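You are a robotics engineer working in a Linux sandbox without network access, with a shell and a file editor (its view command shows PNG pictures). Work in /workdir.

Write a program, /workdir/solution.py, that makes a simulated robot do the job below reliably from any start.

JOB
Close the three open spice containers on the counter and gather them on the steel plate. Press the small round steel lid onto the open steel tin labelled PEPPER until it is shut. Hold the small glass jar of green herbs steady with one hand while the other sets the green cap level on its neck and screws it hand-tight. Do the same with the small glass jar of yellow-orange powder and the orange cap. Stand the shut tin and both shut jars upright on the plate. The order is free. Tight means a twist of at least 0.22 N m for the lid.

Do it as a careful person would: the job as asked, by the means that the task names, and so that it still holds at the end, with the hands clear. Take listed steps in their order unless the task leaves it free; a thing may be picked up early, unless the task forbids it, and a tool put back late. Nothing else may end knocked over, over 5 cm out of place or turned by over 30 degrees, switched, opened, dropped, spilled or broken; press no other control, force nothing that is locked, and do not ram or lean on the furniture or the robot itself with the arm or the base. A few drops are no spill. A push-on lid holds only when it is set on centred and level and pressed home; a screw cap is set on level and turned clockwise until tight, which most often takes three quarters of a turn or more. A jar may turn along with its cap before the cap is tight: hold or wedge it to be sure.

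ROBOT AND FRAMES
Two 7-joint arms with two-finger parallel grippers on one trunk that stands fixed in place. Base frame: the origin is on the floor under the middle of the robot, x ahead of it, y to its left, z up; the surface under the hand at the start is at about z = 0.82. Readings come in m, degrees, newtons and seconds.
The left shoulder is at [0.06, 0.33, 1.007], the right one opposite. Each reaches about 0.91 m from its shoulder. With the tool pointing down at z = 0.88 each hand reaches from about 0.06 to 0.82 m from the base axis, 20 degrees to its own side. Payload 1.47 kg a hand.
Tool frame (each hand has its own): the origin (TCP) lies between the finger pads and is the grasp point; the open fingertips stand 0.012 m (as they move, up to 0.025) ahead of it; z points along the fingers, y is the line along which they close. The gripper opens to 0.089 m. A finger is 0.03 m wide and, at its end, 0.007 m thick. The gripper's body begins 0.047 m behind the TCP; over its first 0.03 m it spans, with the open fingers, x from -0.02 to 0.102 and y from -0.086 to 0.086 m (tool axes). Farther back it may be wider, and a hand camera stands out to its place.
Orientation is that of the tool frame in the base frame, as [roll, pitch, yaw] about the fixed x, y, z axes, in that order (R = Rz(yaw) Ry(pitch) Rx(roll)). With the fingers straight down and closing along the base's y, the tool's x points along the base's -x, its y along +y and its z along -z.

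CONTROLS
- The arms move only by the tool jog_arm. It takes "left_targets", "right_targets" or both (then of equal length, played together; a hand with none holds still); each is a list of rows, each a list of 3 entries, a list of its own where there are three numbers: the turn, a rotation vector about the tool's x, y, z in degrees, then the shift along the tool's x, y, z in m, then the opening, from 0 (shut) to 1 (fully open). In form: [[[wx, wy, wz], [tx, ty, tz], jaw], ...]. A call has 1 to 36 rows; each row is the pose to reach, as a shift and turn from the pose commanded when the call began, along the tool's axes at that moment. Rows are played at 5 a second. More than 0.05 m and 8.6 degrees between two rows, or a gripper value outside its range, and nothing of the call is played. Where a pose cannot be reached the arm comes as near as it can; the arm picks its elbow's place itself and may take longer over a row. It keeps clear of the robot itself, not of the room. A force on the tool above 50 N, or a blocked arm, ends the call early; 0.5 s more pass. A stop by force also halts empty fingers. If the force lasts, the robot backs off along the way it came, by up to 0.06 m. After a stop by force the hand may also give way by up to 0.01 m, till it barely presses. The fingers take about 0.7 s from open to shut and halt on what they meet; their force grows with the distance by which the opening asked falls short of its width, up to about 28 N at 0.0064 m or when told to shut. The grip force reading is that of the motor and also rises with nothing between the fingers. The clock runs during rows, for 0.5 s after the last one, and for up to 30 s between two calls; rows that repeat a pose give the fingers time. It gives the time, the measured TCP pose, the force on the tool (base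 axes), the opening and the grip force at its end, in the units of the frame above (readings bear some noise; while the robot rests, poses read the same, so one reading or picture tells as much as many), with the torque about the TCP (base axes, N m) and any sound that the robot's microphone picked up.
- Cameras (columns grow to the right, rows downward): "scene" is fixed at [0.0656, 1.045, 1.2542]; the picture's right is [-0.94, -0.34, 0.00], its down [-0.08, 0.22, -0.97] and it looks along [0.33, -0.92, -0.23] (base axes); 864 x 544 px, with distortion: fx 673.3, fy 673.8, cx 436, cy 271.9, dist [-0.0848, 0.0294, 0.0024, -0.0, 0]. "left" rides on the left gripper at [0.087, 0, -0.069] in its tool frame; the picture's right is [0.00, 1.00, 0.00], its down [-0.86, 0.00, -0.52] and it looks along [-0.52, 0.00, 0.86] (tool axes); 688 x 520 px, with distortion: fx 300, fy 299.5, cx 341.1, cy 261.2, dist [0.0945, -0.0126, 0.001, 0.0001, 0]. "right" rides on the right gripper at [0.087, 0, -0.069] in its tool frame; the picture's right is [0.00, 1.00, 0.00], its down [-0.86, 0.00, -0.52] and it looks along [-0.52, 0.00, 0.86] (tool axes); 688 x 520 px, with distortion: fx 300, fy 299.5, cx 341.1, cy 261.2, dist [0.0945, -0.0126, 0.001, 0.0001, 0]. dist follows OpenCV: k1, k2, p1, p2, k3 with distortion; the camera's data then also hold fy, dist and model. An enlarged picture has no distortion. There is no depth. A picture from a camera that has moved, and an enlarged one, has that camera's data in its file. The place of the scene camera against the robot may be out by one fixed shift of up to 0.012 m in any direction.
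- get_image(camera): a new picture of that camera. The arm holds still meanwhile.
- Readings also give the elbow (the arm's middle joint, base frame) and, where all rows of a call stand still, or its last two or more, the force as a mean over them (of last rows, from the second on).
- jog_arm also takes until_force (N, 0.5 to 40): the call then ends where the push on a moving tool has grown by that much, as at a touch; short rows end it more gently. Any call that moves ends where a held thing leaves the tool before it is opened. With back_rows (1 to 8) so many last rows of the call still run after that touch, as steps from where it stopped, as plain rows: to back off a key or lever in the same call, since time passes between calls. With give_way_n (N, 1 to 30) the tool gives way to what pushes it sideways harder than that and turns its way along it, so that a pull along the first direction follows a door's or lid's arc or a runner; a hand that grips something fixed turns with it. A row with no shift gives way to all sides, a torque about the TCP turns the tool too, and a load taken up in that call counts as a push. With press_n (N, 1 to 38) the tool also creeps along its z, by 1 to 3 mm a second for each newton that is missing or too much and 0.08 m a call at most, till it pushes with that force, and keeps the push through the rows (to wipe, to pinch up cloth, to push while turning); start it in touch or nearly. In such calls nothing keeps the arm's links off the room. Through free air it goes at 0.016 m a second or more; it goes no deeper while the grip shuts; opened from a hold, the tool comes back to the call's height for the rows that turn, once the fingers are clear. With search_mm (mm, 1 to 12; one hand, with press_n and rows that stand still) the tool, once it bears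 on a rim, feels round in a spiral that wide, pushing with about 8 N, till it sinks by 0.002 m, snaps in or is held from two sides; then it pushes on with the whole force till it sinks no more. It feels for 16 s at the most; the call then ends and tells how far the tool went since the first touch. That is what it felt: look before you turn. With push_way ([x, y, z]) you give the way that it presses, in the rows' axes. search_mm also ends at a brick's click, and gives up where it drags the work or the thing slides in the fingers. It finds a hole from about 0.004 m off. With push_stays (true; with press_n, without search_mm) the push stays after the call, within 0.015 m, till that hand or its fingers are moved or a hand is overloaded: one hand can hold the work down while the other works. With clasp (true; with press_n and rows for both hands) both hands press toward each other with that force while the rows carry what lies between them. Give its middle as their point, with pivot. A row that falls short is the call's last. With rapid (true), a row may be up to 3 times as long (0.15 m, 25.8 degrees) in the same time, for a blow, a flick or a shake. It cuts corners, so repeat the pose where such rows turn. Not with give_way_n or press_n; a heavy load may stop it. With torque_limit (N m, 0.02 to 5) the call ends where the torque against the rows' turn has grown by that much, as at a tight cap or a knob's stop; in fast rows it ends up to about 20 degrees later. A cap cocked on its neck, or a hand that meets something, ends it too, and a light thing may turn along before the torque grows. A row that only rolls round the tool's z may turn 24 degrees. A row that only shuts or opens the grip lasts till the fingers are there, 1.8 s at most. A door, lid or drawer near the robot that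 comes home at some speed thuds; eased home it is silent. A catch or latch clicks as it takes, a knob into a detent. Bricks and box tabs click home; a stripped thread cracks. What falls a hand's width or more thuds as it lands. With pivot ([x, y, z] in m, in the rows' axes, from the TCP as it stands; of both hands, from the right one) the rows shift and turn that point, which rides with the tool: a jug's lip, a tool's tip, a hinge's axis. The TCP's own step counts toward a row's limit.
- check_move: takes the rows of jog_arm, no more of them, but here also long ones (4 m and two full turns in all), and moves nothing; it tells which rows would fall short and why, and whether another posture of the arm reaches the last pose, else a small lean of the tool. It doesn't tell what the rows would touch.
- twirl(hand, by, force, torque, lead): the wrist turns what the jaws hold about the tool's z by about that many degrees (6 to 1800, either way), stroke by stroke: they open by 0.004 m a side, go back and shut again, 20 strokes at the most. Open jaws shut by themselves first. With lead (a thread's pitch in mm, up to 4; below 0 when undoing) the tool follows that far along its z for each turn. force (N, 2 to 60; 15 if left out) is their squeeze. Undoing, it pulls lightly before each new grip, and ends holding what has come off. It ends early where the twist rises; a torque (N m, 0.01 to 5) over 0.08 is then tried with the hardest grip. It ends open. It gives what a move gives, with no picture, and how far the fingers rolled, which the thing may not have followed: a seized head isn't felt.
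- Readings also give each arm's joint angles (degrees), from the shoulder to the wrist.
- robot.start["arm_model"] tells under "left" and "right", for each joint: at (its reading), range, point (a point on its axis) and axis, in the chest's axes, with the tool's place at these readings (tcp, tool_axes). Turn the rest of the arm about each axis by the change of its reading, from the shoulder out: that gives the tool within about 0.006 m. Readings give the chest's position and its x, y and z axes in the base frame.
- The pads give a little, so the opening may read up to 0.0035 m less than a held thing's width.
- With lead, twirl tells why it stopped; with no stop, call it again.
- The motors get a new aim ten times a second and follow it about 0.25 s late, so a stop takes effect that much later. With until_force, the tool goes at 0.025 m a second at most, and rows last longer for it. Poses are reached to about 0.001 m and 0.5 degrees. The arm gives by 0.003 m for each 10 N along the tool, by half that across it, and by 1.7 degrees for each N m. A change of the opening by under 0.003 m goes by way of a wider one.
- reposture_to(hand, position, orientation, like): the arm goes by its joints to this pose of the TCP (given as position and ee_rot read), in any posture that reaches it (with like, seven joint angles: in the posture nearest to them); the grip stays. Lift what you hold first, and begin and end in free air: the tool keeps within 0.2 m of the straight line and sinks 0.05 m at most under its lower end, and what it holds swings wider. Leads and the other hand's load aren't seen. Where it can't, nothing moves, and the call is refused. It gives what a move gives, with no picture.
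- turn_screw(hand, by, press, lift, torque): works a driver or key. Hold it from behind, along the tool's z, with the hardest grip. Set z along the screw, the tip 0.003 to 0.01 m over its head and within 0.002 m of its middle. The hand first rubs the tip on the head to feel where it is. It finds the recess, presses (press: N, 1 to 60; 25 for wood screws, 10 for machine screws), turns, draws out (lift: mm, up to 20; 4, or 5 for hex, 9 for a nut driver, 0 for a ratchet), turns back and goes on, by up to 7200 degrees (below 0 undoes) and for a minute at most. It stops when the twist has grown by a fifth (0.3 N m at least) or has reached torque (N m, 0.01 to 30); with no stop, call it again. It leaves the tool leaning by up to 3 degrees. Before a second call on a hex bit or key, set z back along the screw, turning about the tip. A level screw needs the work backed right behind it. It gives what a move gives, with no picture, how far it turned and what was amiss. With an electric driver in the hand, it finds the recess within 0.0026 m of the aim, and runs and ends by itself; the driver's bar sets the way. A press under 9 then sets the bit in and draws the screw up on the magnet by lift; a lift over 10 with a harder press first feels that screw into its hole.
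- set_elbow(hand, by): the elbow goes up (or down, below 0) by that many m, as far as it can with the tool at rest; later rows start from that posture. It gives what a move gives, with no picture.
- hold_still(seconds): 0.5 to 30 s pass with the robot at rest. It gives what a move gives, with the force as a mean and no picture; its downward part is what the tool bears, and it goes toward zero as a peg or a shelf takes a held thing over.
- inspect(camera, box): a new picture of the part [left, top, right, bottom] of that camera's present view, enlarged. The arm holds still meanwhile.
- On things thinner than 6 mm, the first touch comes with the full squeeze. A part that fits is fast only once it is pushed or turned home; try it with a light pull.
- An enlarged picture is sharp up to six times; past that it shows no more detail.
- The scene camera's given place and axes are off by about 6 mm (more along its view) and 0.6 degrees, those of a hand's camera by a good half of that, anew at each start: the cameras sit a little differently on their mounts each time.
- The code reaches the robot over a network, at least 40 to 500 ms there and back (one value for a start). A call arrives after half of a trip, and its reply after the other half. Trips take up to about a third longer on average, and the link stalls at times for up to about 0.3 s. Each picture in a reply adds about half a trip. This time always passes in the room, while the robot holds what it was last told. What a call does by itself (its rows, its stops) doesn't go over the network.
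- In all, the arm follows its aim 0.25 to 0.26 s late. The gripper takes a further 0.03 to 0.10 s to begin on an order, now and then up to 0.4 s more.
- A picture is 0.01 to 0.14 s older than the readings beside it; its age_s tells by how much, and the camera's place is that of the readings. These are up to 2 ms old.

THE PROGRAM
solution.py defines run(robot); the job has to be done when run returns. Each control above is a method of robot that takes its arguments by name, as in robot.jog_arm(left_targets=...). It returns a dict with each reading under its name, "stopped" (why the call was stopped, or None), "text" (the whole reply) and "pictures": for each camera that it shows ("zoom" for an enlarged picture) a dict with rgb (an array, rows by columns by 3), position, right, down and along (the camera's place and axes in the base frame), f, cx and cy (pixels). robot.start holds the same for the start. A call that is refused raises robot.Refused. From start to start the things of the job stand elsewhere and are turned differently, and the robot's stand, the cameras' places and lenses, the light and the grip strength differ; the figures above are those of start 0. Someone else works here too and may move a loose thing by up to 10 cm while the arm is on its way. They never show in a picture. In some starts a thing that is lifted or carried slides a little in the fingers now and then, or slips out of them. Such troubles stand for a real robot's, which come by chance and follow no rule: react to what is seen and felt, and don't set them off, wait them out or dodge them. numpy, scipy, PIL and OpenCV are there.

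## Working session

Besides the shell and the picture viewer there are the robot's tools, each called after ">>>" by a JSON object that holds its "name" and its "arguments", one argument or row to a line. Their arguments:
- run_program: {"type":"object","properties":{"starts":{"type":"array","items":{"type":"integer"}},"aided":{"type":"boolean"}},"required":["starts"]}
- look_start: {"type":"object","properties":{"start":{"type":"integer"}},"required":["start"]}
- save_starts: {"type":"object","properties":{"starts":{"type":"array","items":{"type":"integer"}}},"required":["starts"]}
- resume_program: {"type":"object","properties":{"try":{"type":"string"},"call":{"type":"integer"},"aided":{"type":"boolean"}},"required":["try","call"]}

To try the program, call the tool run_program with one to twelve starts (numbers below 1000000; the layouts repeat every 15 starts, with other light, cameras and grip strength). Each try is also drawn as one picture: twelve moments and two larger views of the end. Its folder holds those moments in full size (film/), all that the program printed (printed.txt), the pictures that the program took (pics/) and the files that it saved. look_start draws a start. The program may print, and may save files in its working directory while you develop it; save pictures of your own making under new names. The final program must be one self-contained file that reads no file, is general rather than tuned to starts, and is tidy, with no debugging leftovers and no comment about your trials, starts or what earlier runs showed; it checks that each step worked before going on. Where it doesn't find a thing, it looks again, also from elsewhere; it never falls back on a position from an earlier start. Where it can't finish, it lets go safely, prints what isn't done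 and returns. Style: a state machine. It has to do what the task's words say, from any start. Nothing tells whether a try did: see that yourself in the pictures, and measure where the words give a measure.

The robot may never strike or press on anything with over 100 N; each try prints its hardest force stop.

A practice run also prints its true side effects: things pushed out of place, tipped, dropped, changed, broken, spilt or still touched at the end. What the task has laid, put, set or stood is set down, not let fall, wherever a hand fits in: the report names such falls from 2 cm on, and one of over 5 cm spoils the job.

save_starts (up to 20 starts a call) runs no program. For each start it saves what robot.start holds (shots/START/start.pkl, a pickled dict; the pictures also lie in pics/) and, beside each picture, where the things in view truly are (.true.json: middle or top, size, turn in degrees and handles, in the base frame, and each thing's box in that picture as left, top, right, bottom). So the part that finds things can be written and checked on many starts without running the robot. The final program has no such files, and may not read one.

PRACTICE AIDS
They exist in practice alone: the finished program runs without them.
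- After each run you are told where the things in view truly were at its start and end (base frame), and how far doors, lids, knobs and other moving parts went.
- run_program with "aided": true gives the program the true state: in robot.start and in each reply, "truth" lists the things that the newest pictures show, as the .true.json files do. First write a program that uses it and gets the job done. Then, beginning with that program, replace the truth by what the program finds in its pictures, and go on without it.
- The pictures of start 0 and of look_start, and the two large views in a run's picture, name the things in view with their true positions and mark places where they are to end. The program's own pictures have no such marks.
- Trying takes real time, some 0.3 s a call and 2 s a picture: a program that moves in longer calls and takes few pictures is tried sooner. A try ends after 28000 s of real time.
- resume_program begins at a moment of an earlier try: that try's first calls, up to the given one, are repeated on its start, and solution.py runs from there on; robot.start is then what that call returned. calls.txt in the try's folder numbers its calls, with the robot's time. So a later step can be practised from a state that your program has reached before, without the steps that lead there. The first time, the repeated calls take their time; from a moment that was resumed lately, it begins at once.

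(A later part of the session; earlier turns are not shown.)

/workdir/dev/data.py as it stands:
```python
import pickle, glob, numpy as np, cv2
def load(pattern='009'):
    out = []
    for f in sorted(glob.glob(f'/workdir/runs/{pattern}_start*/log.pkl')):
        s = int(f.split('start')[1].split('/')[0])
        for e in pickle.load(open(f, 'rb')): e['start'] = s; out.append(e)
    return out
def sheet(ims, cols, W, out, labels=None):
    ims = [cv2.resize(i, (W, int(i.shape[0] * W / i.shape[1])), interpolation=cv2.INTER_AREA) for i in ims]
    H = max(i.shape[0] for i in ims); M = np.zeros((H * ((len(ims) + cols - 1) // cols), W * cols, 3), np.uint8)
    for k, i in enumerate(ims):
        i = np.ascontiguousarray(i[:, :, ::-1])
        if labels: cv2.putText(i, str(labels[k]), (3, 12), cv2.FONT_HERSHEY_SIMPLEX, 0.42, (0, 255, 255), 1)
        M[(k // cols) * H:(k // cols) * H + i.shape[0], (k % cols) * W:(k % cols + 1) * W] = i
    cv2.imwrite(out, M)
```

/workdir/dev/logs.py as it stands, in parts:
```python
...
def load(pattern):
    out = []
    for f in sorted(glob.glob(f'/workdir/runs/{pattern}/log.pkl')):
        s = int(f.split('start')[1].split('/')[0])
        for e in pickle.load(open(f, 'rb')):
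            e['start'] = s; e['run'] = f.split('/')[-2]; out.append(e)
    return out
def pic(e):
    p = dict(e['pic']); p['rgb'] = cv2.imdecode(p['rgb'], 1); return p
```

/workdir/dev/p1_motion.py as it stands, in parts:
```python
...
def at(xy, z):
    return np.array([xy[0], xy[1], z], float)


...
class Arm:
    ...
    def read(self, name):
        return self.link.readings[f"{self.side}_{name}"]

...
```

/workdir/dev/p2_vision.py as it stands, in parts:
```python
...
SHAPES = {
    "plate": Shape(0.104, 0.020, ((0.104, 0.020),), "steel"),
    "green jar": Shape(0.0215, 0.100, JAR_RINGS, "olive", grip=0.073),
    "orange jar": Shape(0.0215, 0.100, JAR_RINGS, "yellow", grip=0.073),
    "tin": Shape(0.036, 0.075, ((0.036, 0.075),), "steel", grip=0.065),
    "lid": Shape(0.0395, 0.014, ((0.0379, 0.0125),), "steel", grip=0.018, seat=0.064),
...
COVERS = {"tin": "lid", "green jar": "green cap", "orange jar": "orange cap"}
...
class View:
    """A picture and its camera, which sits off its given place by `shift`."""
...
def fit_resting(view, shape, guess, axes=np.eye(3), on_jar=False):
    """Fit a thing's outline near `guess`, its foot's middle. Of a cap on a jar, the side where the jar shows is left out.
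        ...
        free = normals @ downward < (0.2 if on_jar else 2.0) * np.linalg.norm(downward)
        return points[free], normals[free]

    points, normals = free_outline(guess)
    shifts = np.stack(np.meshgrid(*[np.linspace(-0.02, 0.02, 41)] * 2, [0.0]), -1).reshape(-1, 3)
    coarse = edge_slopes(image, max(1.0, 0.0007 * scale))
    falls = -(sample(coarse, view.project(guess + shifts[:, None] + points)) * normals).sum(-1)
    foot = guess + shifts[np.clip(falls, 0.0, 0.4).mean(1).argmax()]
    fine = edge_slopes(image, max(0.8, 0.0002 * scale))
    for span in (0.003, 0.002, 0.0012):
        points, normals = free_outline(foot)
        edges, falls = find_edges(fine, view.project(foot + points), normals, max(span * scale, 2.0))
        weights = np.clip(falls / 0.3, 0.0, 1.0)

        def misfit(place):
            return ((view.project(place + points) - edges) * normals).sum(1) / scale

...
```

View /workdir/runs/021_start73/film.png

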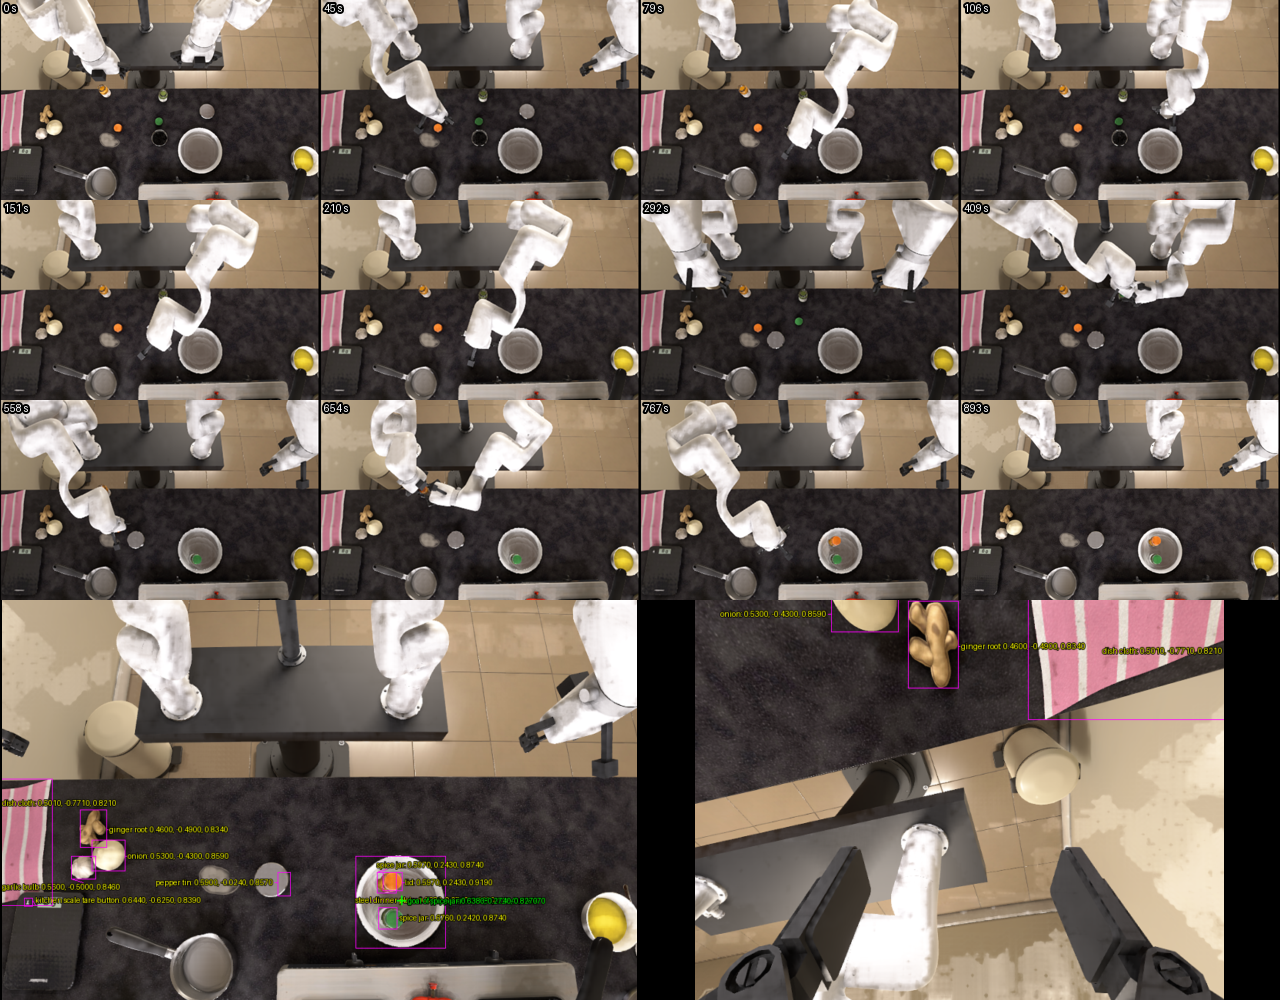

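```bash
cd /workdir; for d in runs/021_*; do echo "== $d"; grep -A6 '^PRESS' $d/trace.txt | grep 'call [0-9]* [lr] \[' | cut -c1-200; grep '^\[' $d/trace.txt | awk '{n=split($0,a,"] "); s=""; for(i=n-9;i<=n;i++) s=s a[i] "] "; print n, s}'; done
```

```text
== runs/021_start60
     call 103 l [0.4353, 0.1074, 0.9249] F [-0.9, 0.3, 0.6] w 0.0262 stopped in row 8 (left hand): touch 
     call 104 l [0.436, 0.1075, 0.9231] F [-5.2, 2.7, 18.7] w 0.027  ['heard: snap']
30 [-104 0.06] [-37 0.00] [-49 0.01] [-61 0.01] [-73 0.03] [-85 0.07] [-97 0.31] [-101 0.37] [-105 0.37] ] 
31 [-89 0.01] [-101 0.01] [-113 -0.02] [-125 0.12] [-129 0.18] [-133 0.25] [-137 0.29] [-141 0.39] [-145 0.43] ] 
== runs/021_start61
     call 117 l [0.3646, 0.1388, 0.9248] F [-0.3, -0.1, 0.6] w 0.0263 stopped in row 8 (left hand): touch 
     call 118 l [0.3659, 0.1387, 0.9231] F [-6.7, 2.6, 19.1] w 0.0279  ['heard: snap']
33 [-100 0.02] [-46 -0.00] [-58 0.01] [-70 0.02] [-82 0.16] [-86 0.21] [-90 0.30] [-94 0.32] [-98 0.39] ] 
31 [-85 0.03] [-97 0.03] [-109 0.04] [-121 0.16] [-125 0.20] [-129 0.28] [-133 0.32] [-137 0.38] [-141 0.40] ] 
== runs/021_start63
     call 103 l [0.5161, 0.1548, 0.9246] F [-0.1, 0.1, 1.6] w 0.0269 stopped in row 9 (left hand): touch 
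     call 104 l [0.517, 0.1539, 0.9228] F [-6.7, 1.9, 20.1] w 0.0274  ['heard: snap']
30 [-47 -0.01] [-59 0.01] [-71 0.01] [-83 0.03] [-95 0.12] [-99 0.21] [-103 0.30] [-107 0.38] [-111 0.39] ] 
30 [-62 0.01] [-74 0.07] [-86 0.01] [-98 0.03] [-110 0.19] [-114 0.20] [-118 0.30] [-122 0.34] [-126 0.33] ] 
== runs/021_start65
     call 99 l [0.6158, 0.2986, 0.9248] F [0.3, -0.5, 0.2] w 0.0268 stopped in row 8 (left hand): touch 
     call 100 l [0.6172, 0.2982, 0.923] F [-7.3, 1.0, 20.4] w 0.0279  ['heard: snap']
32 [-112 0.04] [-116 0.02] [-40 -0.01] [-52 0.01] [-64 0.18] [-68 0.26] [-72 0.27] [-76 0.38] [-80 0.37] ] 
29 [-53 0.04] [-65 0.04] [-77 0.01] [-89 0.01] [-101 0.06] [-113 0.18] [-117 0.23] [-121 0.34] [-125 0.41] ] 
== runs/021_start66
     call 113 l [0.3997, 0.0985, 0.9247] F [0.7, -0.5, 1.1] w 0.0267 stopped in row 9 (left hand): touch 
     call 114 l [0.4006, 0.0983, 0.923] F [-6.6, 3.8, 21.5] w 0.0275  ['heard: snap']
31 [-64 0.01] [-76 0.03] [-88 0.01] [-100 0.17] [-104 0.24] [-108 0.23] [-112 0.34] [-116 0.41] [-120 0.35] ] 
30 [-63 0.01] [-75 0.02] [-87 0.03] [-99 0.02] [-111 0.21] [-115 0.29] [-119 0.32] [-123 0.41] [-127 0.42] ] 
== runs/021_start67
     call 103 l [0.528, 0.3162, 0.9246] F [-0.3, -1.3, 1.0] w 0.0265 stopped in row 9 (left hand): touch 
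     call 104 l [0.5292, 0.3157, 0.9229] F [-6.8, 0.0, 18.8] w 0.0271  ['heard: snap']
30 [-62 0.03] [-74 -0.03] [-86 0.04] [-98 0.04] [-110 0.06] [-122 0.30] [-126 0.34] [-130 0.34] [-134 0.42] ] 
30 [-69 0.03] [-81 0.01] [-93 0.04] [-105 -0.01] [-117 0.20] [-121 0.27] [-125 0.32] [-129 0.42] [-133 0.42] ] 
== runs/021_start68
     call 113 l [0.4743, 0.1419, 0.9248] F [-0.6, 0.2, 1.0] w 0.0267 stopped in row 9 (left hand): touch 
     call 114 l [0.4747, 0.1417, 0.923] F [-6.9, 2.1, 19.4] w 0.0278  ['heard: snap']
33 [-94 0.03] [-42 -0.02] [-54 0.03] [-66 0.03] [-78 0.03] [-90 0.20] [-94 0.28] [-98 0.33] [-102 0.36] ] 
31 [-68 0.03] [-80 0.04] [-92 0.01] [-104 0.18] [-108 0.23] [-112 0.27] [-116 0.35] [-120 0.43] [-124 0.53] ] 
== runs/021_start69
     call 115 l [0.4013, 0.1206, 0.9248] F [0.3, 0.0, 1.4] w 0.0264 stopped in row 9 (left hand): touch 
     call 116 l [0.4018, 0.1207, 0.923] F [-6.4, 3.9, 18.5] w 0.027  ['heard: snap']
33 [-116 0.00] [-40 0.01] [-52 0.01] [-64 0.17] [-68 0.23] [-72 0.28] [-76 0.34] [-80 0.39] [-84 0.39] ] 
31 [-91 0.03] [-103 0.01] [-115 0.01] [-127 0.11] [-131 0.18] [-135 0.23] [-139 0.28] [-143 0.38] [-147 0.42] ] 
== runs/021_start70
     call 103 l [0.5187, 0.1164, 0.9246] F [0.7, -0.4, 0.4] w 0.0267 stopped in row 8 (left hand): touch 
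     call 104 l [0.5201, 0.115, 0.923] F [-7.1, 3.7, 19.6] w 0.0276  ['heard: snap']
31 [-65 0.07] [-77 0.04] [-89 0.05] [-101 0.12] [-105 0.19] [-109 0.24] [-113 0.29] [-117 0.36] [-121 0.36] ] 
31 [-90 0.01] [-102 -0.01] [-114 0.02] [-126 0.15] [-130 0.20] [-134 0.26] [-138 0.34] [-142 0.40] [-146 0.40] ] 
== runs/021_start71
     call 107 l [0.4822, -0.1331, 0.9246] F [-0.2, 0.4, 0.2] w 0.0267 stopped in row 9 (left hand): touch 
     call 108 l [0.4823, -0.1339, 0.9231] F [-3.5, 5.2, 20.6] w 0.0276  ['heard: snap']
32 [-44 0.03] [-56 0.04] [-68 0.00] [-80 0.01] [-92 0.17] [-96 0.22] [-100 0.27] [-104 0.35] [-108 0.36] ] 
30 [-61 0.04] [-73 0.01] [-85 0.03] [-97 0.02] [-109 0.17] [-113 0.27] [-117 0.29] [-121 0.39] [-125 0.42] ] 
== runs/021_start73
     call 109 l [0.5892, 0.0835, 0.9247] F [-0.7, 0.4, 0.7] w 0.0267 stopped in row 9 (left hand): touch ['heard: snap']
32 [-84 0.03] [-91 0.03] [-36 0.01] [-48 0.03] [-60 0.07] [-72 0.26] [-76 0.30] [-80 0.39] [-84 0.39] ] 
34 [-91 0.03] [-103 -0.01] [-115 0.17] [-119 0.20] [-123 0.26] [-127 0.34] [-131 0.36] [-55 0.00] [-59 0.42] ] 
== runs/021_start74
     call 95 l [0.5656, 0.3063, 0.9246] F [-0.2, -0.2, 1.4] w 0.0268 stopped in row 10 (left hand): touch 
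     call 96 l [0.5663, 0.3061, 0.9228] F [-6.1, 0.2, 18.0] w 0.0279  ['heard: snap']
32 [-47 0.02] [-59 -0.01] [-71 0.03] [-83 0.11] [-87 0.17] [-91 0.23] [-95 0.32] [-99 0.36] [-103 0.28] ] 
30 [-118 0.04] [-46 -0.01] [-58 0.01] [-70 0.01] [-82 0.13] [-86 0.20] [-90 0.30] [-94 0.33] [-98 0.39] ] 
```

```bash
cd /workdir; for d in runs/021_*; do echo "== $d"; grep -h 'plate check\|TROUBLE\|^END' $d/trace.txt | cut -c1-200; awk '/^REVIEW/{f=1} f' $d/trace.txt | grep measure | cut -c1-140; done
```

```text
== runs/021_start60
   plate check off 0.6 shown 0.67
   plate check off 1.4 shown 0.60
   plate check off 0.9 shown 0.67
END t 532.2 calls 387 troubles 0 {'left': array([ 0.0008099 , -0.00225975, -0.0021005 ]), 'right': array([ 0.00089176,  0.0036977 , -0.00086481])}
   measure call 385 l plate/plate xy [0.6912 0.0405] moved 0.4 rise 1.2 shown 0.93  
   measure call 385 l tin/lid xy [0.6918 0.0756] moved 0.4 rise -12.5 shown 0.66  
   measure call 385 l green jar/green cap xy [0.7285 0.0075] moved 1.5 rise -2.6 shown 0.52  
   measure call 385 l orange jar/orange cap xy [0.6536 0.0093] moved 4.6 rise -8.5 shown 0.98  
== runs/021_start61
   plate check off 1.5 shown 0.66
   plate check off 2.9 shown 0.56
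   plate check off 0.3 shown 0.28
END t 602.0 calls 449 troubles 0 {'left': array([ 0.00125578, -0.00108632,  0.00065274]), 'right': array([-0.00268338,  0.00200394,  0.00224508])}
   measure call 447 l plate/plate xy [0.5903 0.1405] moved 0.5 rise 1.6 shown 0.94  
   measure call 447 l tin/lid xy [0.5921 0.1779] moved 0.3 rise -13.0 shown 0.52  
   measure call 447 l green jar/green cap xy [0.6261 0.1088] moved 1.7 rise -3.8 shown 0.41  
   measure call 447 l orange jar/orange cap xy [0.5534 0.108 ] moved 4.7 rise -8.2 shown 1.00  
== runs/021_start63
   plate check off 0.8 shown 0.48
   plate check off 1.6 shown 0.66
  TROUBLE the green jar found no footing call 238 {'left': ([0.7279, 0.0564, 0.9147], 0.0417), 'right': ([0.3602, -0.5003, 1.1496], 0.0889)}
  TROUBLE the left hand falls short of its goal call 280 {'left': ([0.698, -0.0272, 0.9369], 0.0395), 'right': ([0.3599, -0.5002, 1.1499], 0.0889)}
   plate check off 1.9 shown 0.66
   plate check off 1.2 shown 0.61
END t 736.5 calls 482 troubles 2 {'left': array([-1.39934999e-03,  2.17703690e-03, -4.21712036e-05]), 'right': array([-0.00543182,  0.00145995,  0.00406958])}
   measure call 480 l plate/plate xy [0.6902 0.0892] moved 1.8 rise 1.6 shown 0.93  
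   measure call 480 l tin/lid xy [0.69  0.125] moved 0.4 rise -13.2 shown 0.48  
   measure call 480 l green jar/green cap xy [0.7278 0.0565] moved 2.3 rise -2.8 shown 0.55  
   measure call 480 l orange jar/orange cap xy [0.6546 0.0596] moved 0.3 rise -7.7 shown 1.00  
== runs/021_start65
   plate check off 0.8 shown 0.68
   plate check off 1.8 shown 0.64
   plate check off 0.4 shown 0.69
END t 654.7 calls 397 troubles 0 {'left': array([0.00049269, 0.00138901, 0.00384693]), 'right': array([0.00427549, 0.00327583, 0.00056967])}
   measure call 395 l plate/plate xy [0.6898 0.0392] moved 2.5 rise 1.5 shown 0.90  
   measure call 395 l tin/lid xy [0.6918 0.0746] moved 0.0 rise -12.1 shown 0.56  
   measure call 395 l green jar/green cap xy [0.7272 0.0069] moved 2.6 rise -1.5 shown 0.71  
   measure call 395 l orange jar/orange cap xy [0.6543 0.0073] moved 2.5 rise -9.3 shown 1.00  
== runs/021_start66
   plate check off 1.2 shown 0.52
   plate check off 3.2 shown 0.62
   plate check off 0.4 shown 0.23
END t 732.2 calls 417 troubles 0 {'left': array([ 0.00136564, -0.00057689, -0.00530363]), 'right': array([-0.0026069 , -0.00129518,  0.00555681])}
   measure call 415 l plate/plate xy [0.6393 0.0905] moved 1.6 rise 1.2 shown 0.92  
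   measure call 415 l tin/lid xy [0.6413 0.1287] moved 0.1 rise -13.9 shown 0.48  
   measure call 415 l green jar/green cap xy [0.6767 0.0573] moved 1.1 rise -2.9 shown 0.32  
   measure call 415 l orange jar/orange cap xy [0.6024 0.0597] moved 3.5 rise -8.0 shown 0.87  
== runs/021_start67
   plate check off 1.7 shown 0.49
   plate check off 2.4 shown 0.60
   plate check off 0.5 shown 0.33
END t 571.6 calls 388 troubles 0 {'left': array([-0.00105125, -0.00277962, -0.00474784]), 'right': array([ 0.00289436,  0.00271748, -0.00086335])}
   measure call 386 l plate/plate xy [0.6402 0.0404] moved 0.8 rise 1.3 shown 0.93  
   measure call 386 l tin/lid xy [0.6412 0.0755] moved 1.6 rise -12.5 shown 0.56  
   measure call 386 l green jar/green cap xy [0.6776 0.0079] moved 2.7 rise -0.8 shown 0.69  
   measure call 386 l orange jar/orange cap xy [0.6047 0.0097] moved 3.3 rise -7.7 shown 1.00  
== runs/021_start68
   plate check off 1.6 shown 0.41
  TROUBLE the left hand falls short of its goal call 269 {'left': ([0.6608, 0.0442, 0.9125], 0.0428), 'right': ([0.3595, -0.5003, 1.1502], 0.089)}
   plate check off 2.5 shown 0.65
   plate check off 0.9 shown 0.24
END t 744.9 calls 489 troubles 1 {'left': array([-0.00705823, -0.00077587,  0.00676603]), 'right': array([-0.00311608,  0.00126732, -0.00213913])}
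   measure call 487 l plate/plate xy [0.6407 0.0904] moved 1.6 rise 1.2 shown 0.92  
   measure call 487 l tin/lid xy [0.6419 0.1273] moved 0.1 rise -11.9 shown 0.52  
   measure call 487 l green jar/green cap xy [0.6847 0.0543] moved 6.0 rise 2.9 shown 0.34  
   measure call 487 l orange jar/orange cap xy [0.6027 0.0604] moved 4.3 rise -9.4 shown 1.00  
== runs/021_start69
   plate check off 1.9 shown 0.47
   plate check off 2.0 shown 0.61
   plate check off 1.3 shown 0.34
END t 710.2 calls 444 troubles 0 {'left': array([-0.0007067 ,  0.00257364,  0.00591609]), 'right': array([-0.00194663, -0.00238573,  0.00700141])}
   measure call 442 l plate/plate xy [0.6392 0.0898] moved 2.1 rise 0.9 shown 0.93  
   measure call 442 l tin/lid xy [0.6398 0.1265] moved 0.3 rise -12.0 shown 0.44  
   measure call 442 l green jar/green cap xy [0.6766 0.058 ] moved 1.9 rise -4.0 shown 0.54  
   measure call 442 l orange jar/orange cap xy [0.601  0.0582] moved 1.0 rise -8.2 shown 0.81  
== runs/021_start70
   plate check off 2.0 shown 0.48
   plate check off 1.7 shown 0.59
   plate check off 0.7 shown 0.67
END t 531.5 calls 382 troubles 0 {'left': array([ 5.44388420e-05, -1.20548447e-04, -3.89282544e-03]), 'right': array([-1.59822335e-03, -8.03745047e-05, -1.44262756e-03])}
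   measure call 380 l plate/plate xy [0.6897 0.0902] moved 1.8 rise 1.3 shown 0.92  
   measure call 380 l tin/lid xy [0.6904 0.1265] moved 0.6 rise -12.7 shown 0.53  
   measure call 380 l green jar/green cap xy [0.7277 0.06  ] moved 2.0 rise -6.1 shown 0.50  
   measure call 380 l orange jar/orange cap xy [0.6534 0.0595] moved 5.8 rise -23.9 shown 0.89  
== runs/021_start71
   plate check off 1.2 shown 0.65
   plate check off 1.6 shown 0.60
   plate check off 1.0 shown 0.65
END t 598.4 calls 404 troubles 0 {'left': array([ 0.00235783, -0.00109329, -0.0056667 ]), 'right': array([7.13982302e-05, 6.68752493e-04, 3.18600998e-03])}
   measure call 402 l plate/plate xy [0.6898 0.0395] moved 1.2 rise 1.4 shown 0.93  
   measure call 402 l tin/lid xy [0.6919 0.0763] moved 0.1 rise -13.6 shown 0.48  
   measure call 402 l green jar/green cap xy [0.7278 0.0074] moved 0.8 rise -3.1 shown 0.30  
   measure call 402 l orange jar/orange cap xy [0.6544 0.0097] moved 3.3 rise -9.2 shown 0.92  
== runs/021_start73
  TROUBLE the lid did not go home call 111 {'left': ([0.5905, 0.0823, 0.9237], 0.0287), 'right': ([0.359, -0.4999, 1.1503], 0.0889)}
  TROUBLE the lid found no footing call 163 {'left': ([0.5895, -0.0272, 0.9065], 0.0765), 'right': ([0.36, -0.4997, 1.1498], 0.0889)}
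  TROUBLE the tin is not between the fingers call 199 {'left': ([0.3599, 0.4999, 1.1501], 0.0887), 'right': ([0.591, -0.0236, 0.8847], 0.0887)}
  TROUBLE the tin is not between the fingers call 232 {'left': ([0.36, 0.5, 1.1499], 0.0887), 'right': ([0.5892, -0.0238, 0.8835], 0.0887)}
   plate check off 2.9 shown 0.70
   plate check off 1.8 shown 0.56
  TROUBLE the tin is not between the fingers call 547 {'left': ([0.3597, 0.5001, 1.15], 0.0888), 'right': ([0.5893, -0.0232, 0.8849], 0.0889)}
  TROUBLE the tin is not between the fingers call 576 {'left': ([0.3598, 0.4999, 1.1502], 0.0888), 'right': ([0.5906, -0.0229, 0.8852], 0.0888)}
  TROUBLE the tin is not between the fingers call 601 {'left': ([0.3601, 0.4999, 1.1498], 0.0888), 'right': ([0.5897, -0.0234, 0.8854], 0.0886)}
  TROUBLE the tin is not between the fingers call 633 {'left': ([0.3598, 0.5, 1.15], 0.0888), 'right': ([0.5895, -0.0244, 0.8855], 0.0888)}
END t 893.3 calls 639 troubles 8 {'left': array([-0.00181014,  0.00194539, -0.00189779]), 'right': array([-0.00160766, -0.00183908,  0.00163626])}
== runs/021_start74
   plate check off 2.4 shown 0.61
   plate check off 3.7 shown 0.53
   plate check off 0.9 shown 0.39
END t 522.2 calls 355 troubles 0 {'left': array([ 0.00279365, -0.00262889,  0.00261229]), 'right': array([-0.00223155, -0.00421919,  0.0045552 ])}
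   measure call 353 l plate/plate xy [0.6392 0.1409] moved 2.1 rise 0.9 shown 0.93  
   measure call 353 l tin/lid xy [0.6401 0.1771] moved 0.2 rise -12.6 shown 0.47  
   measure call 353 l green jar/green cap xy [0.6775 0.111 ] moved 2.6 rise -4.0 shown 0.39  
   measure call 353 l orange jar/orange cap xy [0.602  0.1097] moved 1.9 rise -8.5 shown 0.98  
```

```bash
cd /workdir; awk '/^GATHER call 2/{f=1} f' runs/021_start63/trace.txt | head -42 | cut -c1-260; echo; awk '/^GATHER call 2/{f=1} f' runs/021_start68/trace.txt | head -24 | cut -c1-260; sed -n 225,285p runs/021_start63/calls.txt | cut -c1-200
```

```text
GATHER call 211 t 330.1 green jar
   measure call 215 l plate/plate xy [0.6901 0.0889] moved 0.3 rise 1.5 shown 1.00  
   measure call 215 l tin/lid xy [0.6899 0.1247] moved 0.8 rise -12.5 shown 0.47  
   measure call 218 l green jar/green cap xy [ 0.5894 -0.0863] moved 1.1 rise -4.2 shown 0.92  
   plate check off 1.6 shown 0.66
     call 238 l [0.7279, 0.0564, 0.9147] F [-0.7, 0.6, 0.7] w 0.0417 stopped in row 9 (left hand): touch 
  TROUBLE the green jar found no footing call 238 {'left': ([0.7279, 0.0564, 0.9147], 0.0417), 'right': ([0.3602, -0.5003, 1.1496], 0.0889)}
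RECOVER call 238 t 368.8 green jar

     call 243 l [0.6792, -0.0828, 0.9113] F [-0.1, -0.3, 0.4] w 0.0417 stopped in row 15 (left hand): touch 
SURVEY call 248 t 387.2 green jar
   identify {'plate': [0.691, 0.088], 'green jar': [0.677, -0.086], 'orange jar': [0.548, -0.329], 'tin': [0.69, 0.125, 0.824], 'orange cap': [0.58, -0.171]} True
CALIBRATE call 254 t 393.8 green jar
CHOOSE call 254 t 393.8 green jar
GATHER call 254 t 393.8 green jar
   measure call 258 l plate/plate xy [0.6899 0.0889] moved 1.4 rise 1.5 shown 1.00  
   measure call 258 l tin/lid xy [0.6897 0.1247] moved 0.2 rise -12.7 shown 0.46  
   measure call 263 l green jar/green cap xy [ 0.6778 -0.0838] moved 2.1 rise -4.7 shown 0.92  
  TROUBLE the left hand falls short of its goal call 280 {'left': ([0.698, -0.0272, 0.9369], 0.0395), 'right': ([0.3599, -0.5002, 1.1499], 0.0889)}
RECOVER call 280 t 432.1 green jar

     call 285 l [0.6791, -0.0833, 0.9375] F [-0.2, -0.4, -0.2] w 0.0395 stopped in row 5 (left hand): touch 
SURVEY call 290 t 447.0 green jar
   identify {'plate': [0.69, 0.089], 'green jar': [0.679, -0.1], 'orange jar': [0.548, -0.33], 'tin': [0.69, 0.125, 0.824], 'orange cap': [0.579, -0.172]} True
CALIBRATE call 296 t 452.0 green jar
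CHOOSE call 296 t 452.0 green jar
GATHER call 296 t 452.0 green jar
   measure call 300 l plate/plate xy [0.69   0.0891] moved 0.5 rise 1.6 shown 1.00  
   measure call 300 l tin/lid xy [0.6899 0.1248] moved 0.2 rise -12.8 shown 0.43  
   measure call 303 l green jar/green cap xy [ 0.6793 -0.097 ] moved 3.0 rise -4.8 shown 0.91  
   plate check off 1.9 shown 0.66
     call 325 l [0.7284, 0.0571, 0.8986] F [0.2, 0.2, 0.5] w 0.0418 stopped in row 15 (left hand): touch 
SURVEY call 327 t 497.0 green jar
   identify {'plate': [0.69, 0.089], 'green jar': [0.727, 0.055, 0.824], 'orange jar': [0.548, -0.33], 'tin': [0.69, 0.125, 0.824], 'orange cap': [0.58, -0.172]} True
CALIBRATE call 334 t 504.2 green jar
CHOOSE call 334 t 504.2 green jar
MAKE_ROOM call 334 t 504.2 orange jar
   measure call 339 r orange jar/orange jar xy [ 0.5482 -0.3231] moved 6.9 rise -0.0 shown 0.97  
     call 350 r [0.5363, -0.304, 0.8924] F [-0.3, 0.3, -0.1] w 0.0422 stopped in row 6 (right hand): touch 
CHOOSE call 352 t 531.7 orange jar
FETCH call 352 t 531.7 orange jar
   measure call 355 r orange cap/orange cap xy [ 0.5795 -0.1712] moved 1.2 rise -0.8 shown 0.98  

GATHER call 231 t 358.3 green jar
   measure call 235 l plate/plate xy [0.6405 0.0905] moved 1.3 rise 1.2 shown 0.99  
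   measure call 235 l tin/lid xy [0.6419 0.1274] moved 1.4 rise -11.9 shown 0.52  
   measure call 240 l green jar/green cap xy [0.3631 0.1042] moved 1.8 rise -3.6 shown 0.99  
  TROUBLE the left hand falls short of its goal call 269 {'left': ([0.6608, 0.0442, 0.9125], 0.0428), 'right': ([0.3595, -0.5003, 1.1502], 0.089)}
RECOVER call 269 t 411.1 green jar

     call 275 l [0.6169, -0.0674, 0.9091] F [0.0, -0.5, 0.6] w 0.0426 stopped in row 10 (left hand): touch 
SURVEY call 280 t 431.6 green jar
   identify {'plate': [0.639, 0.091], 'green jar': [0.616, -0.067], 'orange jar': [0.596, -0.33], 'tin': [0.642, 0.127, 0.824], 'orange cap': [0.532, -0.17]} True
CALIBRATE call 286 t 438.2 green jar
CHOOSE call 286 t 438.2 green jar
GATHER call 286 t 438.2 green jar
   measure call 290 l plate/plate xy [0.6409 0.0907] moved 1.6 rise 1.3 shown 0.99  
   measure call 290 l tin/lid xy [0.6421 0.1275] moved 0.2 rise -11.7 shown 0.52  
   measure call 295 l green jar/green cap xy [ 0.6148 -0.0667] moved 1.1 rise -4.8 shown 0.86  
   plate check off 2.5 shown 0.65
     call 318 l [0.6781, 0.0572, 0.8969] F [-0.5, -0.2, -0.3] w 0.042 stopped in row 15 (left hand): touch 
SURVEY call 320 t 485.1 green jar
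   identify {'plate': [0.64, 0.091], 'green jar': [0.682, 0.06, 0.824], 'orange jar': [0.588, -0.32], 'tin': [0.642, 0.128, 0.824], 'orange cap': [0.53, -0.169]} True
CALIBRATE call 327 t 492.3 green jar
CHOOSE call 327 t 492.3 green jar
MAKE_ROOM call 327 t 492.3 orange jar
   measure call 334 r orange jar/orange jar xy [ 0.5924 -0.3274] moved 8.4 rise 0.7 shown 0.96  
225 352.3 s jog_arm
226 354.2 s jog_arm
227 355.3 s jog_arm
228 356.5 s jog_arm
229 357.6 s jog_arm
230 358.9 s jog_arm
231 360.1 s jog_arm
232 361.6 s jog_arm
233 362.7 s jog_arm
234 363.8 s jog_arm
235 364.9 s jog_arm
236 365.2 s get_image
237 366.3 s jog_arm
238 368.8 s jog_arm
239 369.8 s jog_arm
240 370.7 s jog_arm
241 372.0 s jog_arm
242 374.5 s jog_arm
243 378.2 s jog_arm
244 379.4 s jog_arm
245 380.8 s jog_arm
246 382.1 s jog_arm
247 385.1 s reposture_to
248 387.2 s jog_arm
249 389.5 s reposture_to
250 391.2 s jog_arm
251 392.9 s reposture_to
252 393.8 s jog_arm
253 394.0 s get_image
254 394.4 s get_image
255 398.2 s reposture_to
256 399.9 s jog_arm
257 402.0 s jog_arm
258 402.2 s inspect
259 403.8 s jog_arm
260 405.8 s jog_arm
261 406.9 s jog_arm
262 408.0 s jog_arm
263 408.2 s inspect
264 409.9 s jog_arm
265 411.1 s jog_arm
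266 412.0 s jog_arm
267 413.3 s jog_arm
268 416.8 s jog_arm
269 418.6 s jog_arm
270 419.8 s jog_arm
271 421.3 s jog_arm
272 422.6 s jog_arm
273 424.0 s jog_arm
274 425.1 s jog_arm
275 426.8 s jog_arm
276 427.9 s jog_arm
277 428.9 s jog_arm
278 430.0 s jog_arm
279 430.9 s jog_arm
280 432.1 s jog_arm
281 433.0 s jog_arm
282 433.9 s jog_arm
283 435.9 s jog_arm
284 437.5 s jog_arm
285 439.2 s jog_arm
```

View /workdir/runs/021_start63/film.png

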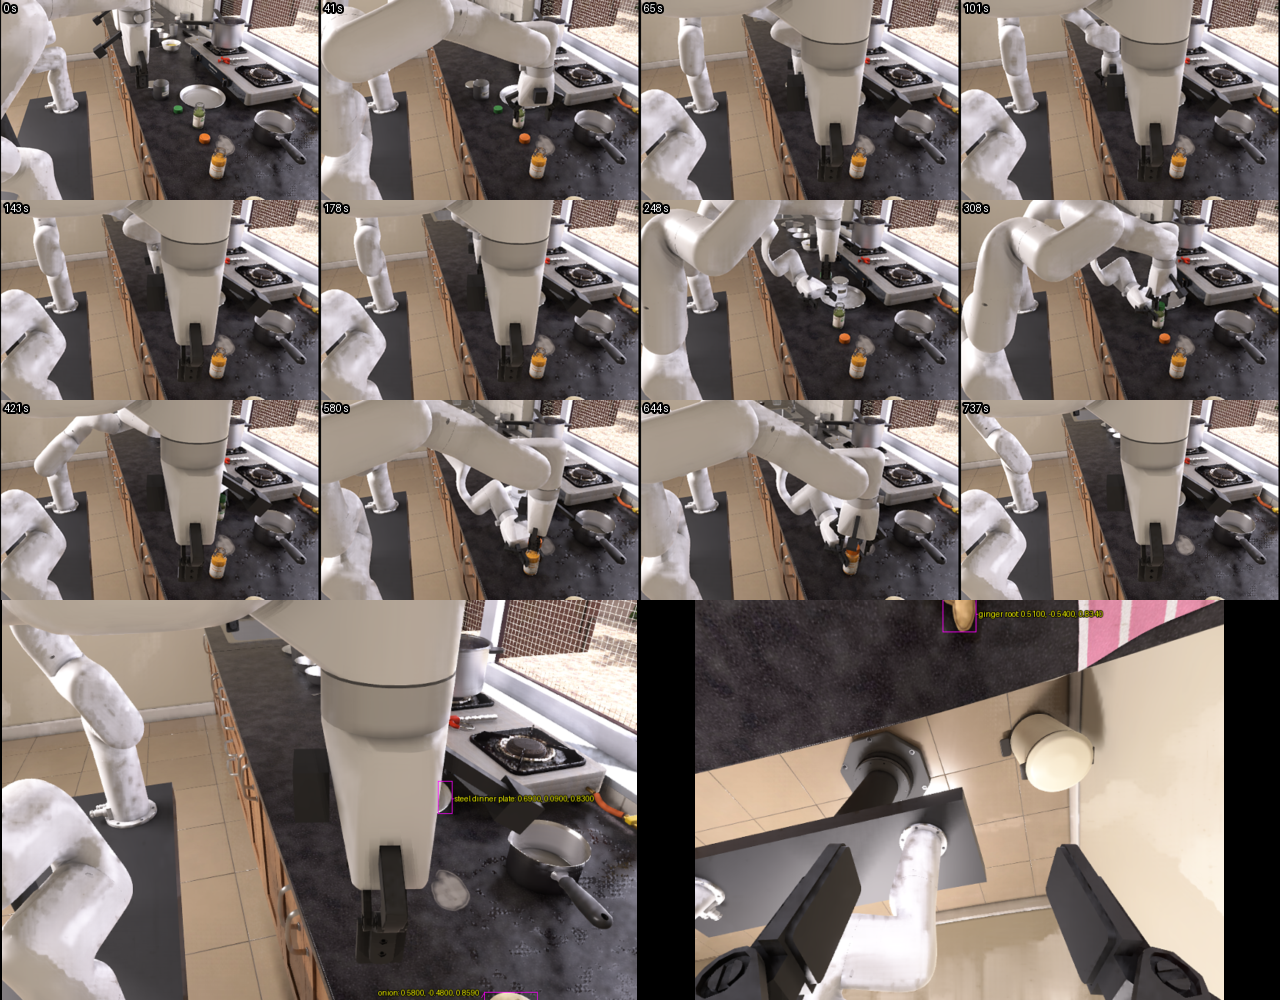

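```bash
cd /workdir/dev; cat logs.py; cat ed.py; cat > /tmp/v1.py <<'E'
import sys; sys.path.insert(0,'/workdir/dev')
from logs import *
L=load('021_*')
print(type(L), len(L))
E
python3 /tmp/v1.py
```

```text
import pickle, glob, json, os, numpy as np, cv2
from data import sheet
def load(pattern):
    out = []
    for f in sorted(glob.glob(f'/workdir/runs/{pattern}/log.pkl')):
        s = int(f.split('start')[1].split('/')[0])
        for e in pickle.load(open(f, 'rb')):
            e['start'] = s; e['run'] = f.split('/')[-2]; out.append(e)
    return out
def pic(e):
    p = dict(e['pic']); p['rgb'] = cv2.imdecode(p['rgb'], 1); return p
class F:
    def __init__(s, p): s.p = '/workdir/dev/' + p; s.s = open(s.p).read()
    def rep(s, a, b):
        assert s.s.count(a) == 1, (a, s.s.count(a)); s.s = s.s.replace(a, b); open(s.p, 'w').write(s.s)
    def between(s, a, b, new):
        i = s.s.index(a); j = s.s.index(b, i + 1) if b else len(s.s); s.s = s.s[:i] + new + s.s[j:]; open(s.p, 'w').write(s.s)
<class 'list'> 481
```

```bash
cd /workdir/dev; cat data.py | head -40; cat t_over.py; cat > /tmp/v1.py <<'E'
import sys; sys.path.insert(0,'/workdir/dev')
from logs import *
L=load('021_*')
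ims=[]
for s in (66,71,68,70):
    es=[e for e in L if e['start']==s and e['tag']=='locate plate']
    p=pic(es[-1]); print(p['rgb'].shape); ims.append(p['rgb'])
for s in (66,68):
    es=[e for e in L if e['start']==s and e['tag']=='over plate']
    ims.append(pic(es[-1])['rgb'])
ims=[cv2.resize(i,(640,484)) for i in ims]
cv2.imwrite('/tmp/a.png', np.vstack([np.hstack(ims[k:k+2]) for k in (0,2,4)])[...,::-1])
E
python3 /tmp/v1.py
```

```text
import pickle, glob, numpy as np, cv2
def load(pattern='009'):
    out = []
    for f in sorted(glob.glob(f'/workdir/runs/{pattern}_start*/log.pkl')):
        s = int(f.split('start')[1].split('/')[0])
        for e in pickle.load(open(f, 'rb')): e['start'] = s; out.append(e)
    return out
def sheet(ims, cols, W, out, labels=None):
    ims = [cv2.resize(i, (W, int(i.shape[0] * W / i.shape[1])), interpolation=cv2.INTER_AREA) for i in ims]
    H = max(i.shape[0] for i in ims); M = np.zeros((H * ((len(ims) + cols - 1) // cols), W * cols, 3), np.uint8)
    for k, i in enumerate(ims):
        i = np.ascontiguousarray(i[:, :, ::-1])
        if labels: cv2.putText(i, str(labels[k]), (3, 12), cv2.FONT_HERSHEY_SIMPLEX, 0.42, (0, 255, 255), 1)
        M[(k // cols) * H:(k // cols) * H + i.shape[0], (k % cols) * W:(k % cols + 1) * W] = i
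    cv2.imwrite(out, M)
from logs import *
import sys
exec(open('p1_motion.py').read() + open('p2_vision.py').read() + open('p2b_survey.py').read())
es = [e for e in load(sys.argv[1]) if e['tag'] == 'over plate' and e['key'] != 'zoom']
ims = []
for e in es:
    v = View(pic(e), Rotation.from_euler('xyz', e['readings'][e['side'] + '_ee_rot'], degrees=True).as_matrix() @ e['mount'])
    xy0 = e['known']['plate'][0]; out = []
    for off in [(0, 0)] + [d * heading(a) for d in (.012, .03, .06) for a in (0, 90, 180, 270)]:
        xy, rise, shown = fit_resting(v, SHAPES['plate'], at(xy0 + off, .82))
        out.append(f'{distance(xy, xy0 + off) * 1000:.0f}/{shown:.2f}')
    print(e['start'], e['side'][0], *out)
    im = pic(e)['rgb'].copy(); pts, _ = outline(v, SHAPES['plate'], at(xy0, .82), np.eye(3))
    for p in v.project(at(xy0, .82) + pts): cv2.circle(im, tuple(p.astype(int).tolist()), 2, (255, 0, 0), -1)
    ims.append(im)
sheet(ims[:9], 3, 460, '/tmp/a.png')
(516, 688, 3)
(516, 688, 3)
(516, 688, 3)
(516, 688, 3)
```

View /tmp/a.png

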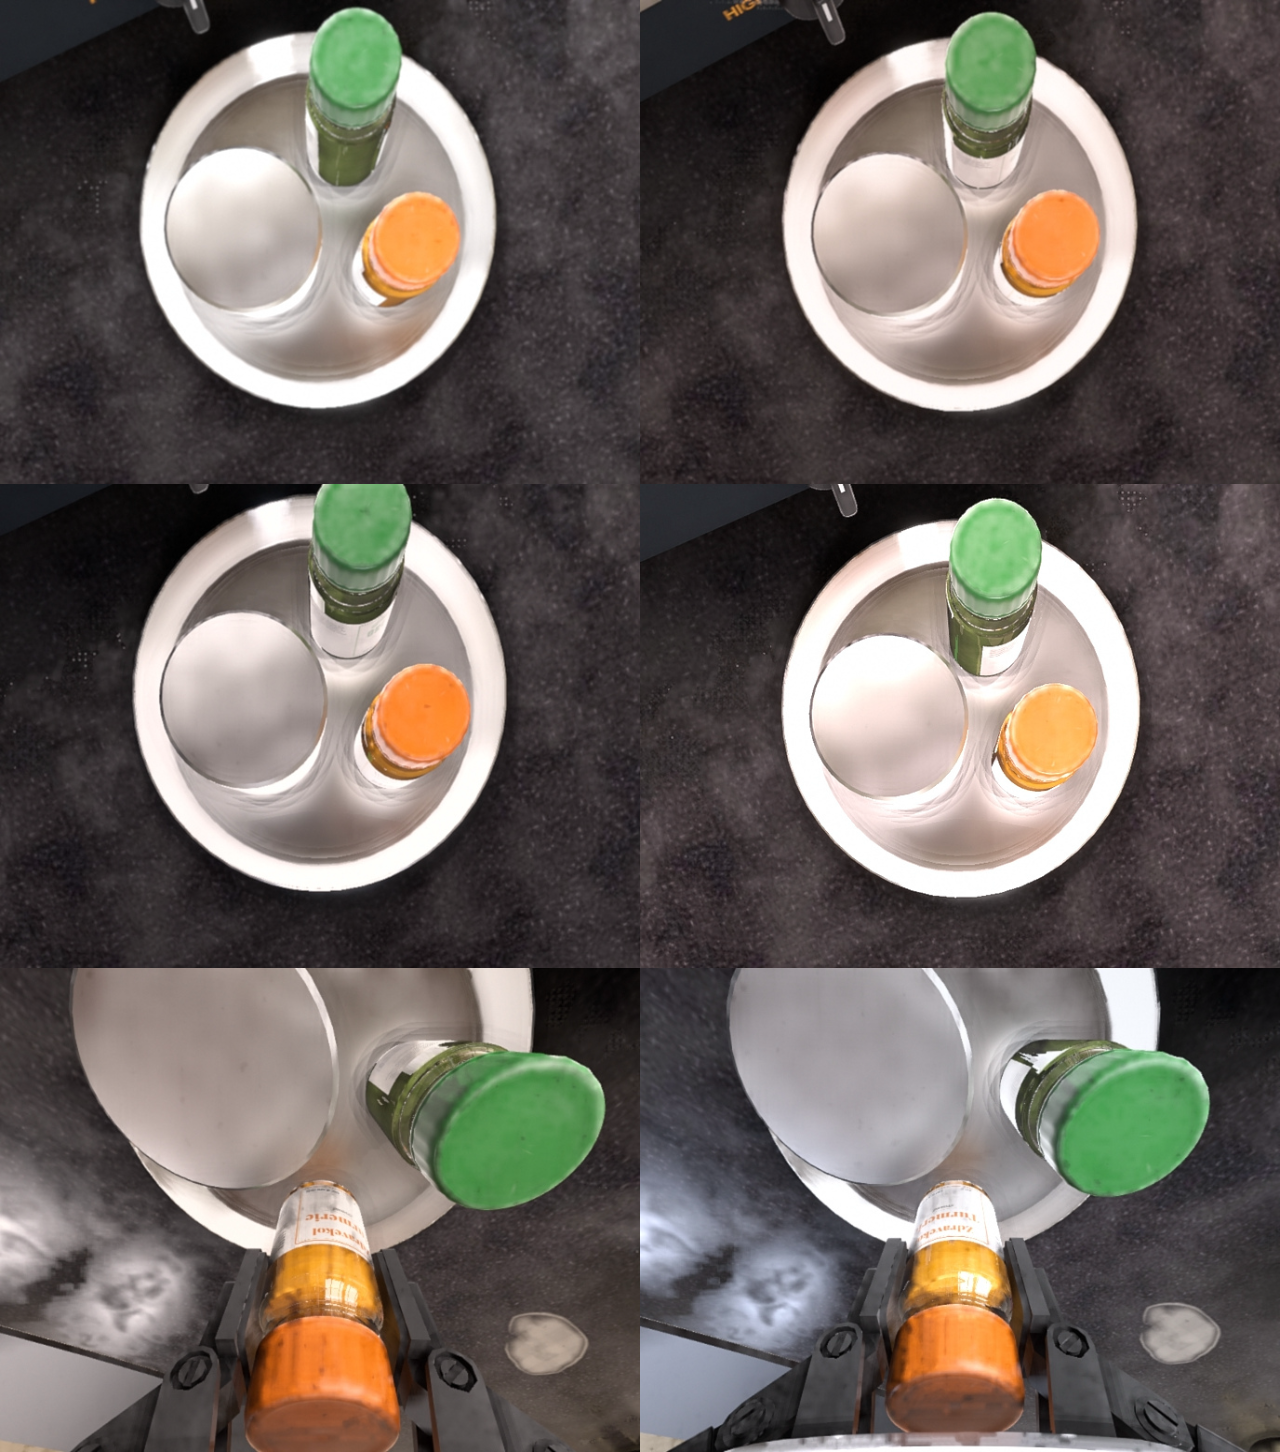

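```bash
cd /workdir/dev; cat > t_rev.py <<'E'
from logs import *
import sys
src = open('p1_motion.py').read() + open('p2_vision.py').read() + open('p2b_survey.py').read()
if len(sys.argv) > 1: src = src.replace('max(0.8, 0.0002 * scale)', sys.argv[1])
exec(src)
L = load('021_*')
res = {}
for s in sorted({e['start'] for e in L}):
    es = [e for e in L if e['start'] == s and e['tag'] == 'locate plate']
    final = es[-1]['known']
    for e in es:
        v = View(pic(e), Rotation.from_euler('xyz', e['readings'][e['side'] + '_ee_rot'], degrees=True).as_matrix() @ e['mount'])
        for n in COVERS:
            if final[n][1] < .822: continue
            there = e['known'][n][1] > .822
            name, foot = final[n][2]
            xy, rise, shown = fit_resting(v, SHAPES[name], at(final[n][0], foot), on_jar=name == 'orange cap')
            res.setdefault((n, there), []).append((round(shown, 2), round(rise * 1000)))
for k, v in res.items(): print(k, [(float(a), b) for a, b in sorted(v)])
E
python3 t_rev.py; python3 t_rev.py "max(1.5, 0.0002 * scale)"
```

```text
('tin', False) [(0.09, 2), (0.1, 5), (0.1, 7), (0.1, 9), (0.1, 9), (0.1, 12), (0.1, 15), (0.11, 3), (0.11, 8), (0.11, 9), (0.12, 7)]
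('green jar', False) [(0.0, -4), (0.0, -1), (0.0, -1), (0.0, -1), (0.0, -1), (0.0, 0), (0.0, 0), (0.0, 0), (0.0, 0), (0.0, 0), (0.0, 0), (0.0, 1), (0.0, 1), (0.0, 1), (0.0, 2), (0.0, 2), (0.0, 2), (0.0, 2), (0.0, 2), (0.0, 2), (0.0, 2), (0.0, 2), (0.0, 3), (0.0, 3), (0.0, 4), (0.0, 7)]
('orange jar', False) [(0.0, -10), (0.0, 0), (0.0, 0), (0.0, 0), (0.0, 0), (0.0, 0), (0.0, 1), (0.0, 1), (0.0, 1), (0.0, 2), (0.0, 2), (0.0, 2), (0.0, 2), (0.0, 3), (0.0, 3), (0.0, 3), (0.0, 3), (0.0, 3), (0.0, 3), (0.0, 3), (0.0, 3), (0.0, 3), (0.0, 3), (0.0, 4), (0.0, 4), (0.0, 4), (0.0, 4), (0.0, 4), (0.0, 5), (0.0, 6), (0.0, 7), (0.0, 9), (0.0, 11), (0.0, 12), (0.05, 7), (0.07, 7)]
('tin', True) [(0.39, -10), (0.43, -13), (0.43, -2), (0.44, -12), (0.44, -12), (0.44, -12), (0.44, -12), (0.45, -14), (0.45, -13), (0.46, -13), (0.46, -13), (0.47, -14), (0.47, -13), (0.47, -12), (0.47, -12), (0.48, -14), (0.48, -13), (0.48, -13), (0.48, -12), (0.49, -13), (0.5, -13), (0.5, -12), (0.51, -14), (0.51, -13), (0.51, -12), (0.52, -14), (0.52, -12), (0.52, -12), (0.53, -13), (0.53, -12), (0.53, -12), (0.54, -12), (0.55, -13), (0.56, -12), (0.56, -12), (0.66, -12)]
('green jar', True) [(0.29, -2), (0.31, -3), (0.33, -2), (0.33, 2), (0.34, 3), (0.35, -2), (0.38, -7), (0.39, -4), (0.4, -6), (0.41, -5), (0.41, -3), (0.46, -4), (0.49, -4), (0.5, -4), (0.51, -2), (0.52, -6), (0.55, -5), (0.55, -3), (0.55, -2), (0.61, -2), (0.64, -2), (0.64, -1), (0.72, -1)]
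('orange jar', True) [(0.81, -8), (0.83, -9), (0.87, -8), (0.94, -9), (0.98, -9), (0.98, -8), (0.98, -8), (1.0, -9), (1.0, -9), (1.0, -8), (1.0, -8)]
('tin', False) [(0.1, 3), (0.1, 4), (0.1, 7), (0.1, 8), (0.1, 13), (0.1, 17), (0.11, 2), (0.11, 3), (0.11, 6), (0.11, 6), (0.12, 1)]
('green jar', False) [(0.0, -3), (0.0, -1), (0.0, -1), (0.0, -1), (0.0, -1), (0.0, 0), (0.0, 0), (0.0, 0), (0.0, 0), (0.0, 1), (0.0, 1), (0.0, 1), (0.0, 1), (0.0, 1), (0.0, 2), (0.0, 3), (0.0, 3), (0.0, 4), (0.0, 4), (0.0, 4), (0.0, 4), (0.0, 4), (0.0, 4), (0.0, 4), (0.0, 4), (0.0, 8)]
('orange jar', False) [(0.0, 0), (0.0, 0), (0.0, 1), (0.0, 1), (0.0, 1), (0.0, 2), (0.0, 3), (0.0, 3), (0.0, 3), (0.0, 3), (0.0, 3), (0.0, 4), (0.0, 4), (0.0, 4), (0.0, 4), (0.0, 4), (0.0, 4), (0.0, 4), (0.0, 4), (0.0, 5), (0.0, 5), (0.0, 5), (0.0, 6), (0.0, 6), (0.0, 7), (0.0, 7), (0.0, 11), (0.0, 17), (0.0, 58), (0.02, -9), (0.02, 4), (0.08, 11), (0.11, 7), (0.13, 1), (0.13, 5), (0.16, 19)]
('tin', True) [(0.33, 5), (0.36, -1), (0.38, -1), (0.39, 0), (0.43, -4), (0.46, -13), (0.46, -13), (0.47, -14), (0.47, -13), (0.48, -14), (0.48, -13), (0.49, -16), (0.5, -14), (0.51, -15), (0.51, -14), (0.51, -14), (0.52, -14), (0.52, -13), (0.53, -16), (0.53, -14), (0.53, -13), (0.54, -16), (0.54, -15), (0.54, -13), (0.54, -13), (0.55, -13), (0.56, -15), (0.56, -13), (0.56, -13), (0.56, -13), (0.56, -12), (0.57, -13), (0.58, -14), (0.58, -13), (0.59, -13), (0.67, -13)]
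('green jar', True) [(0.47, 3), (0.49, 3), (0.5, -3), (0.54, -2), (0.57, -4), (0.59, -4), (0.61, -6), (0.62, -6), (0.64, -2), (0.66, -4), (0.68, -6), (0.68, -4), (0.68, -3), (0.7, -5), (0.72, -3), (0.74, -4), (0.74, -3), (0.75, -4), (0.76, -2), (0.77, -4), (0.82, -2), (0.89, -1), (0.92, -2)]
('orange jar', True) [(0.79, -8), (0.85, -24), (0.87, -9), (0.91, -8), (0.96, -9), (0.96, -9), (0.96, -8), (0.98, -9), (0.98, -7), (1.0, -8), (1.0, -7)]
```

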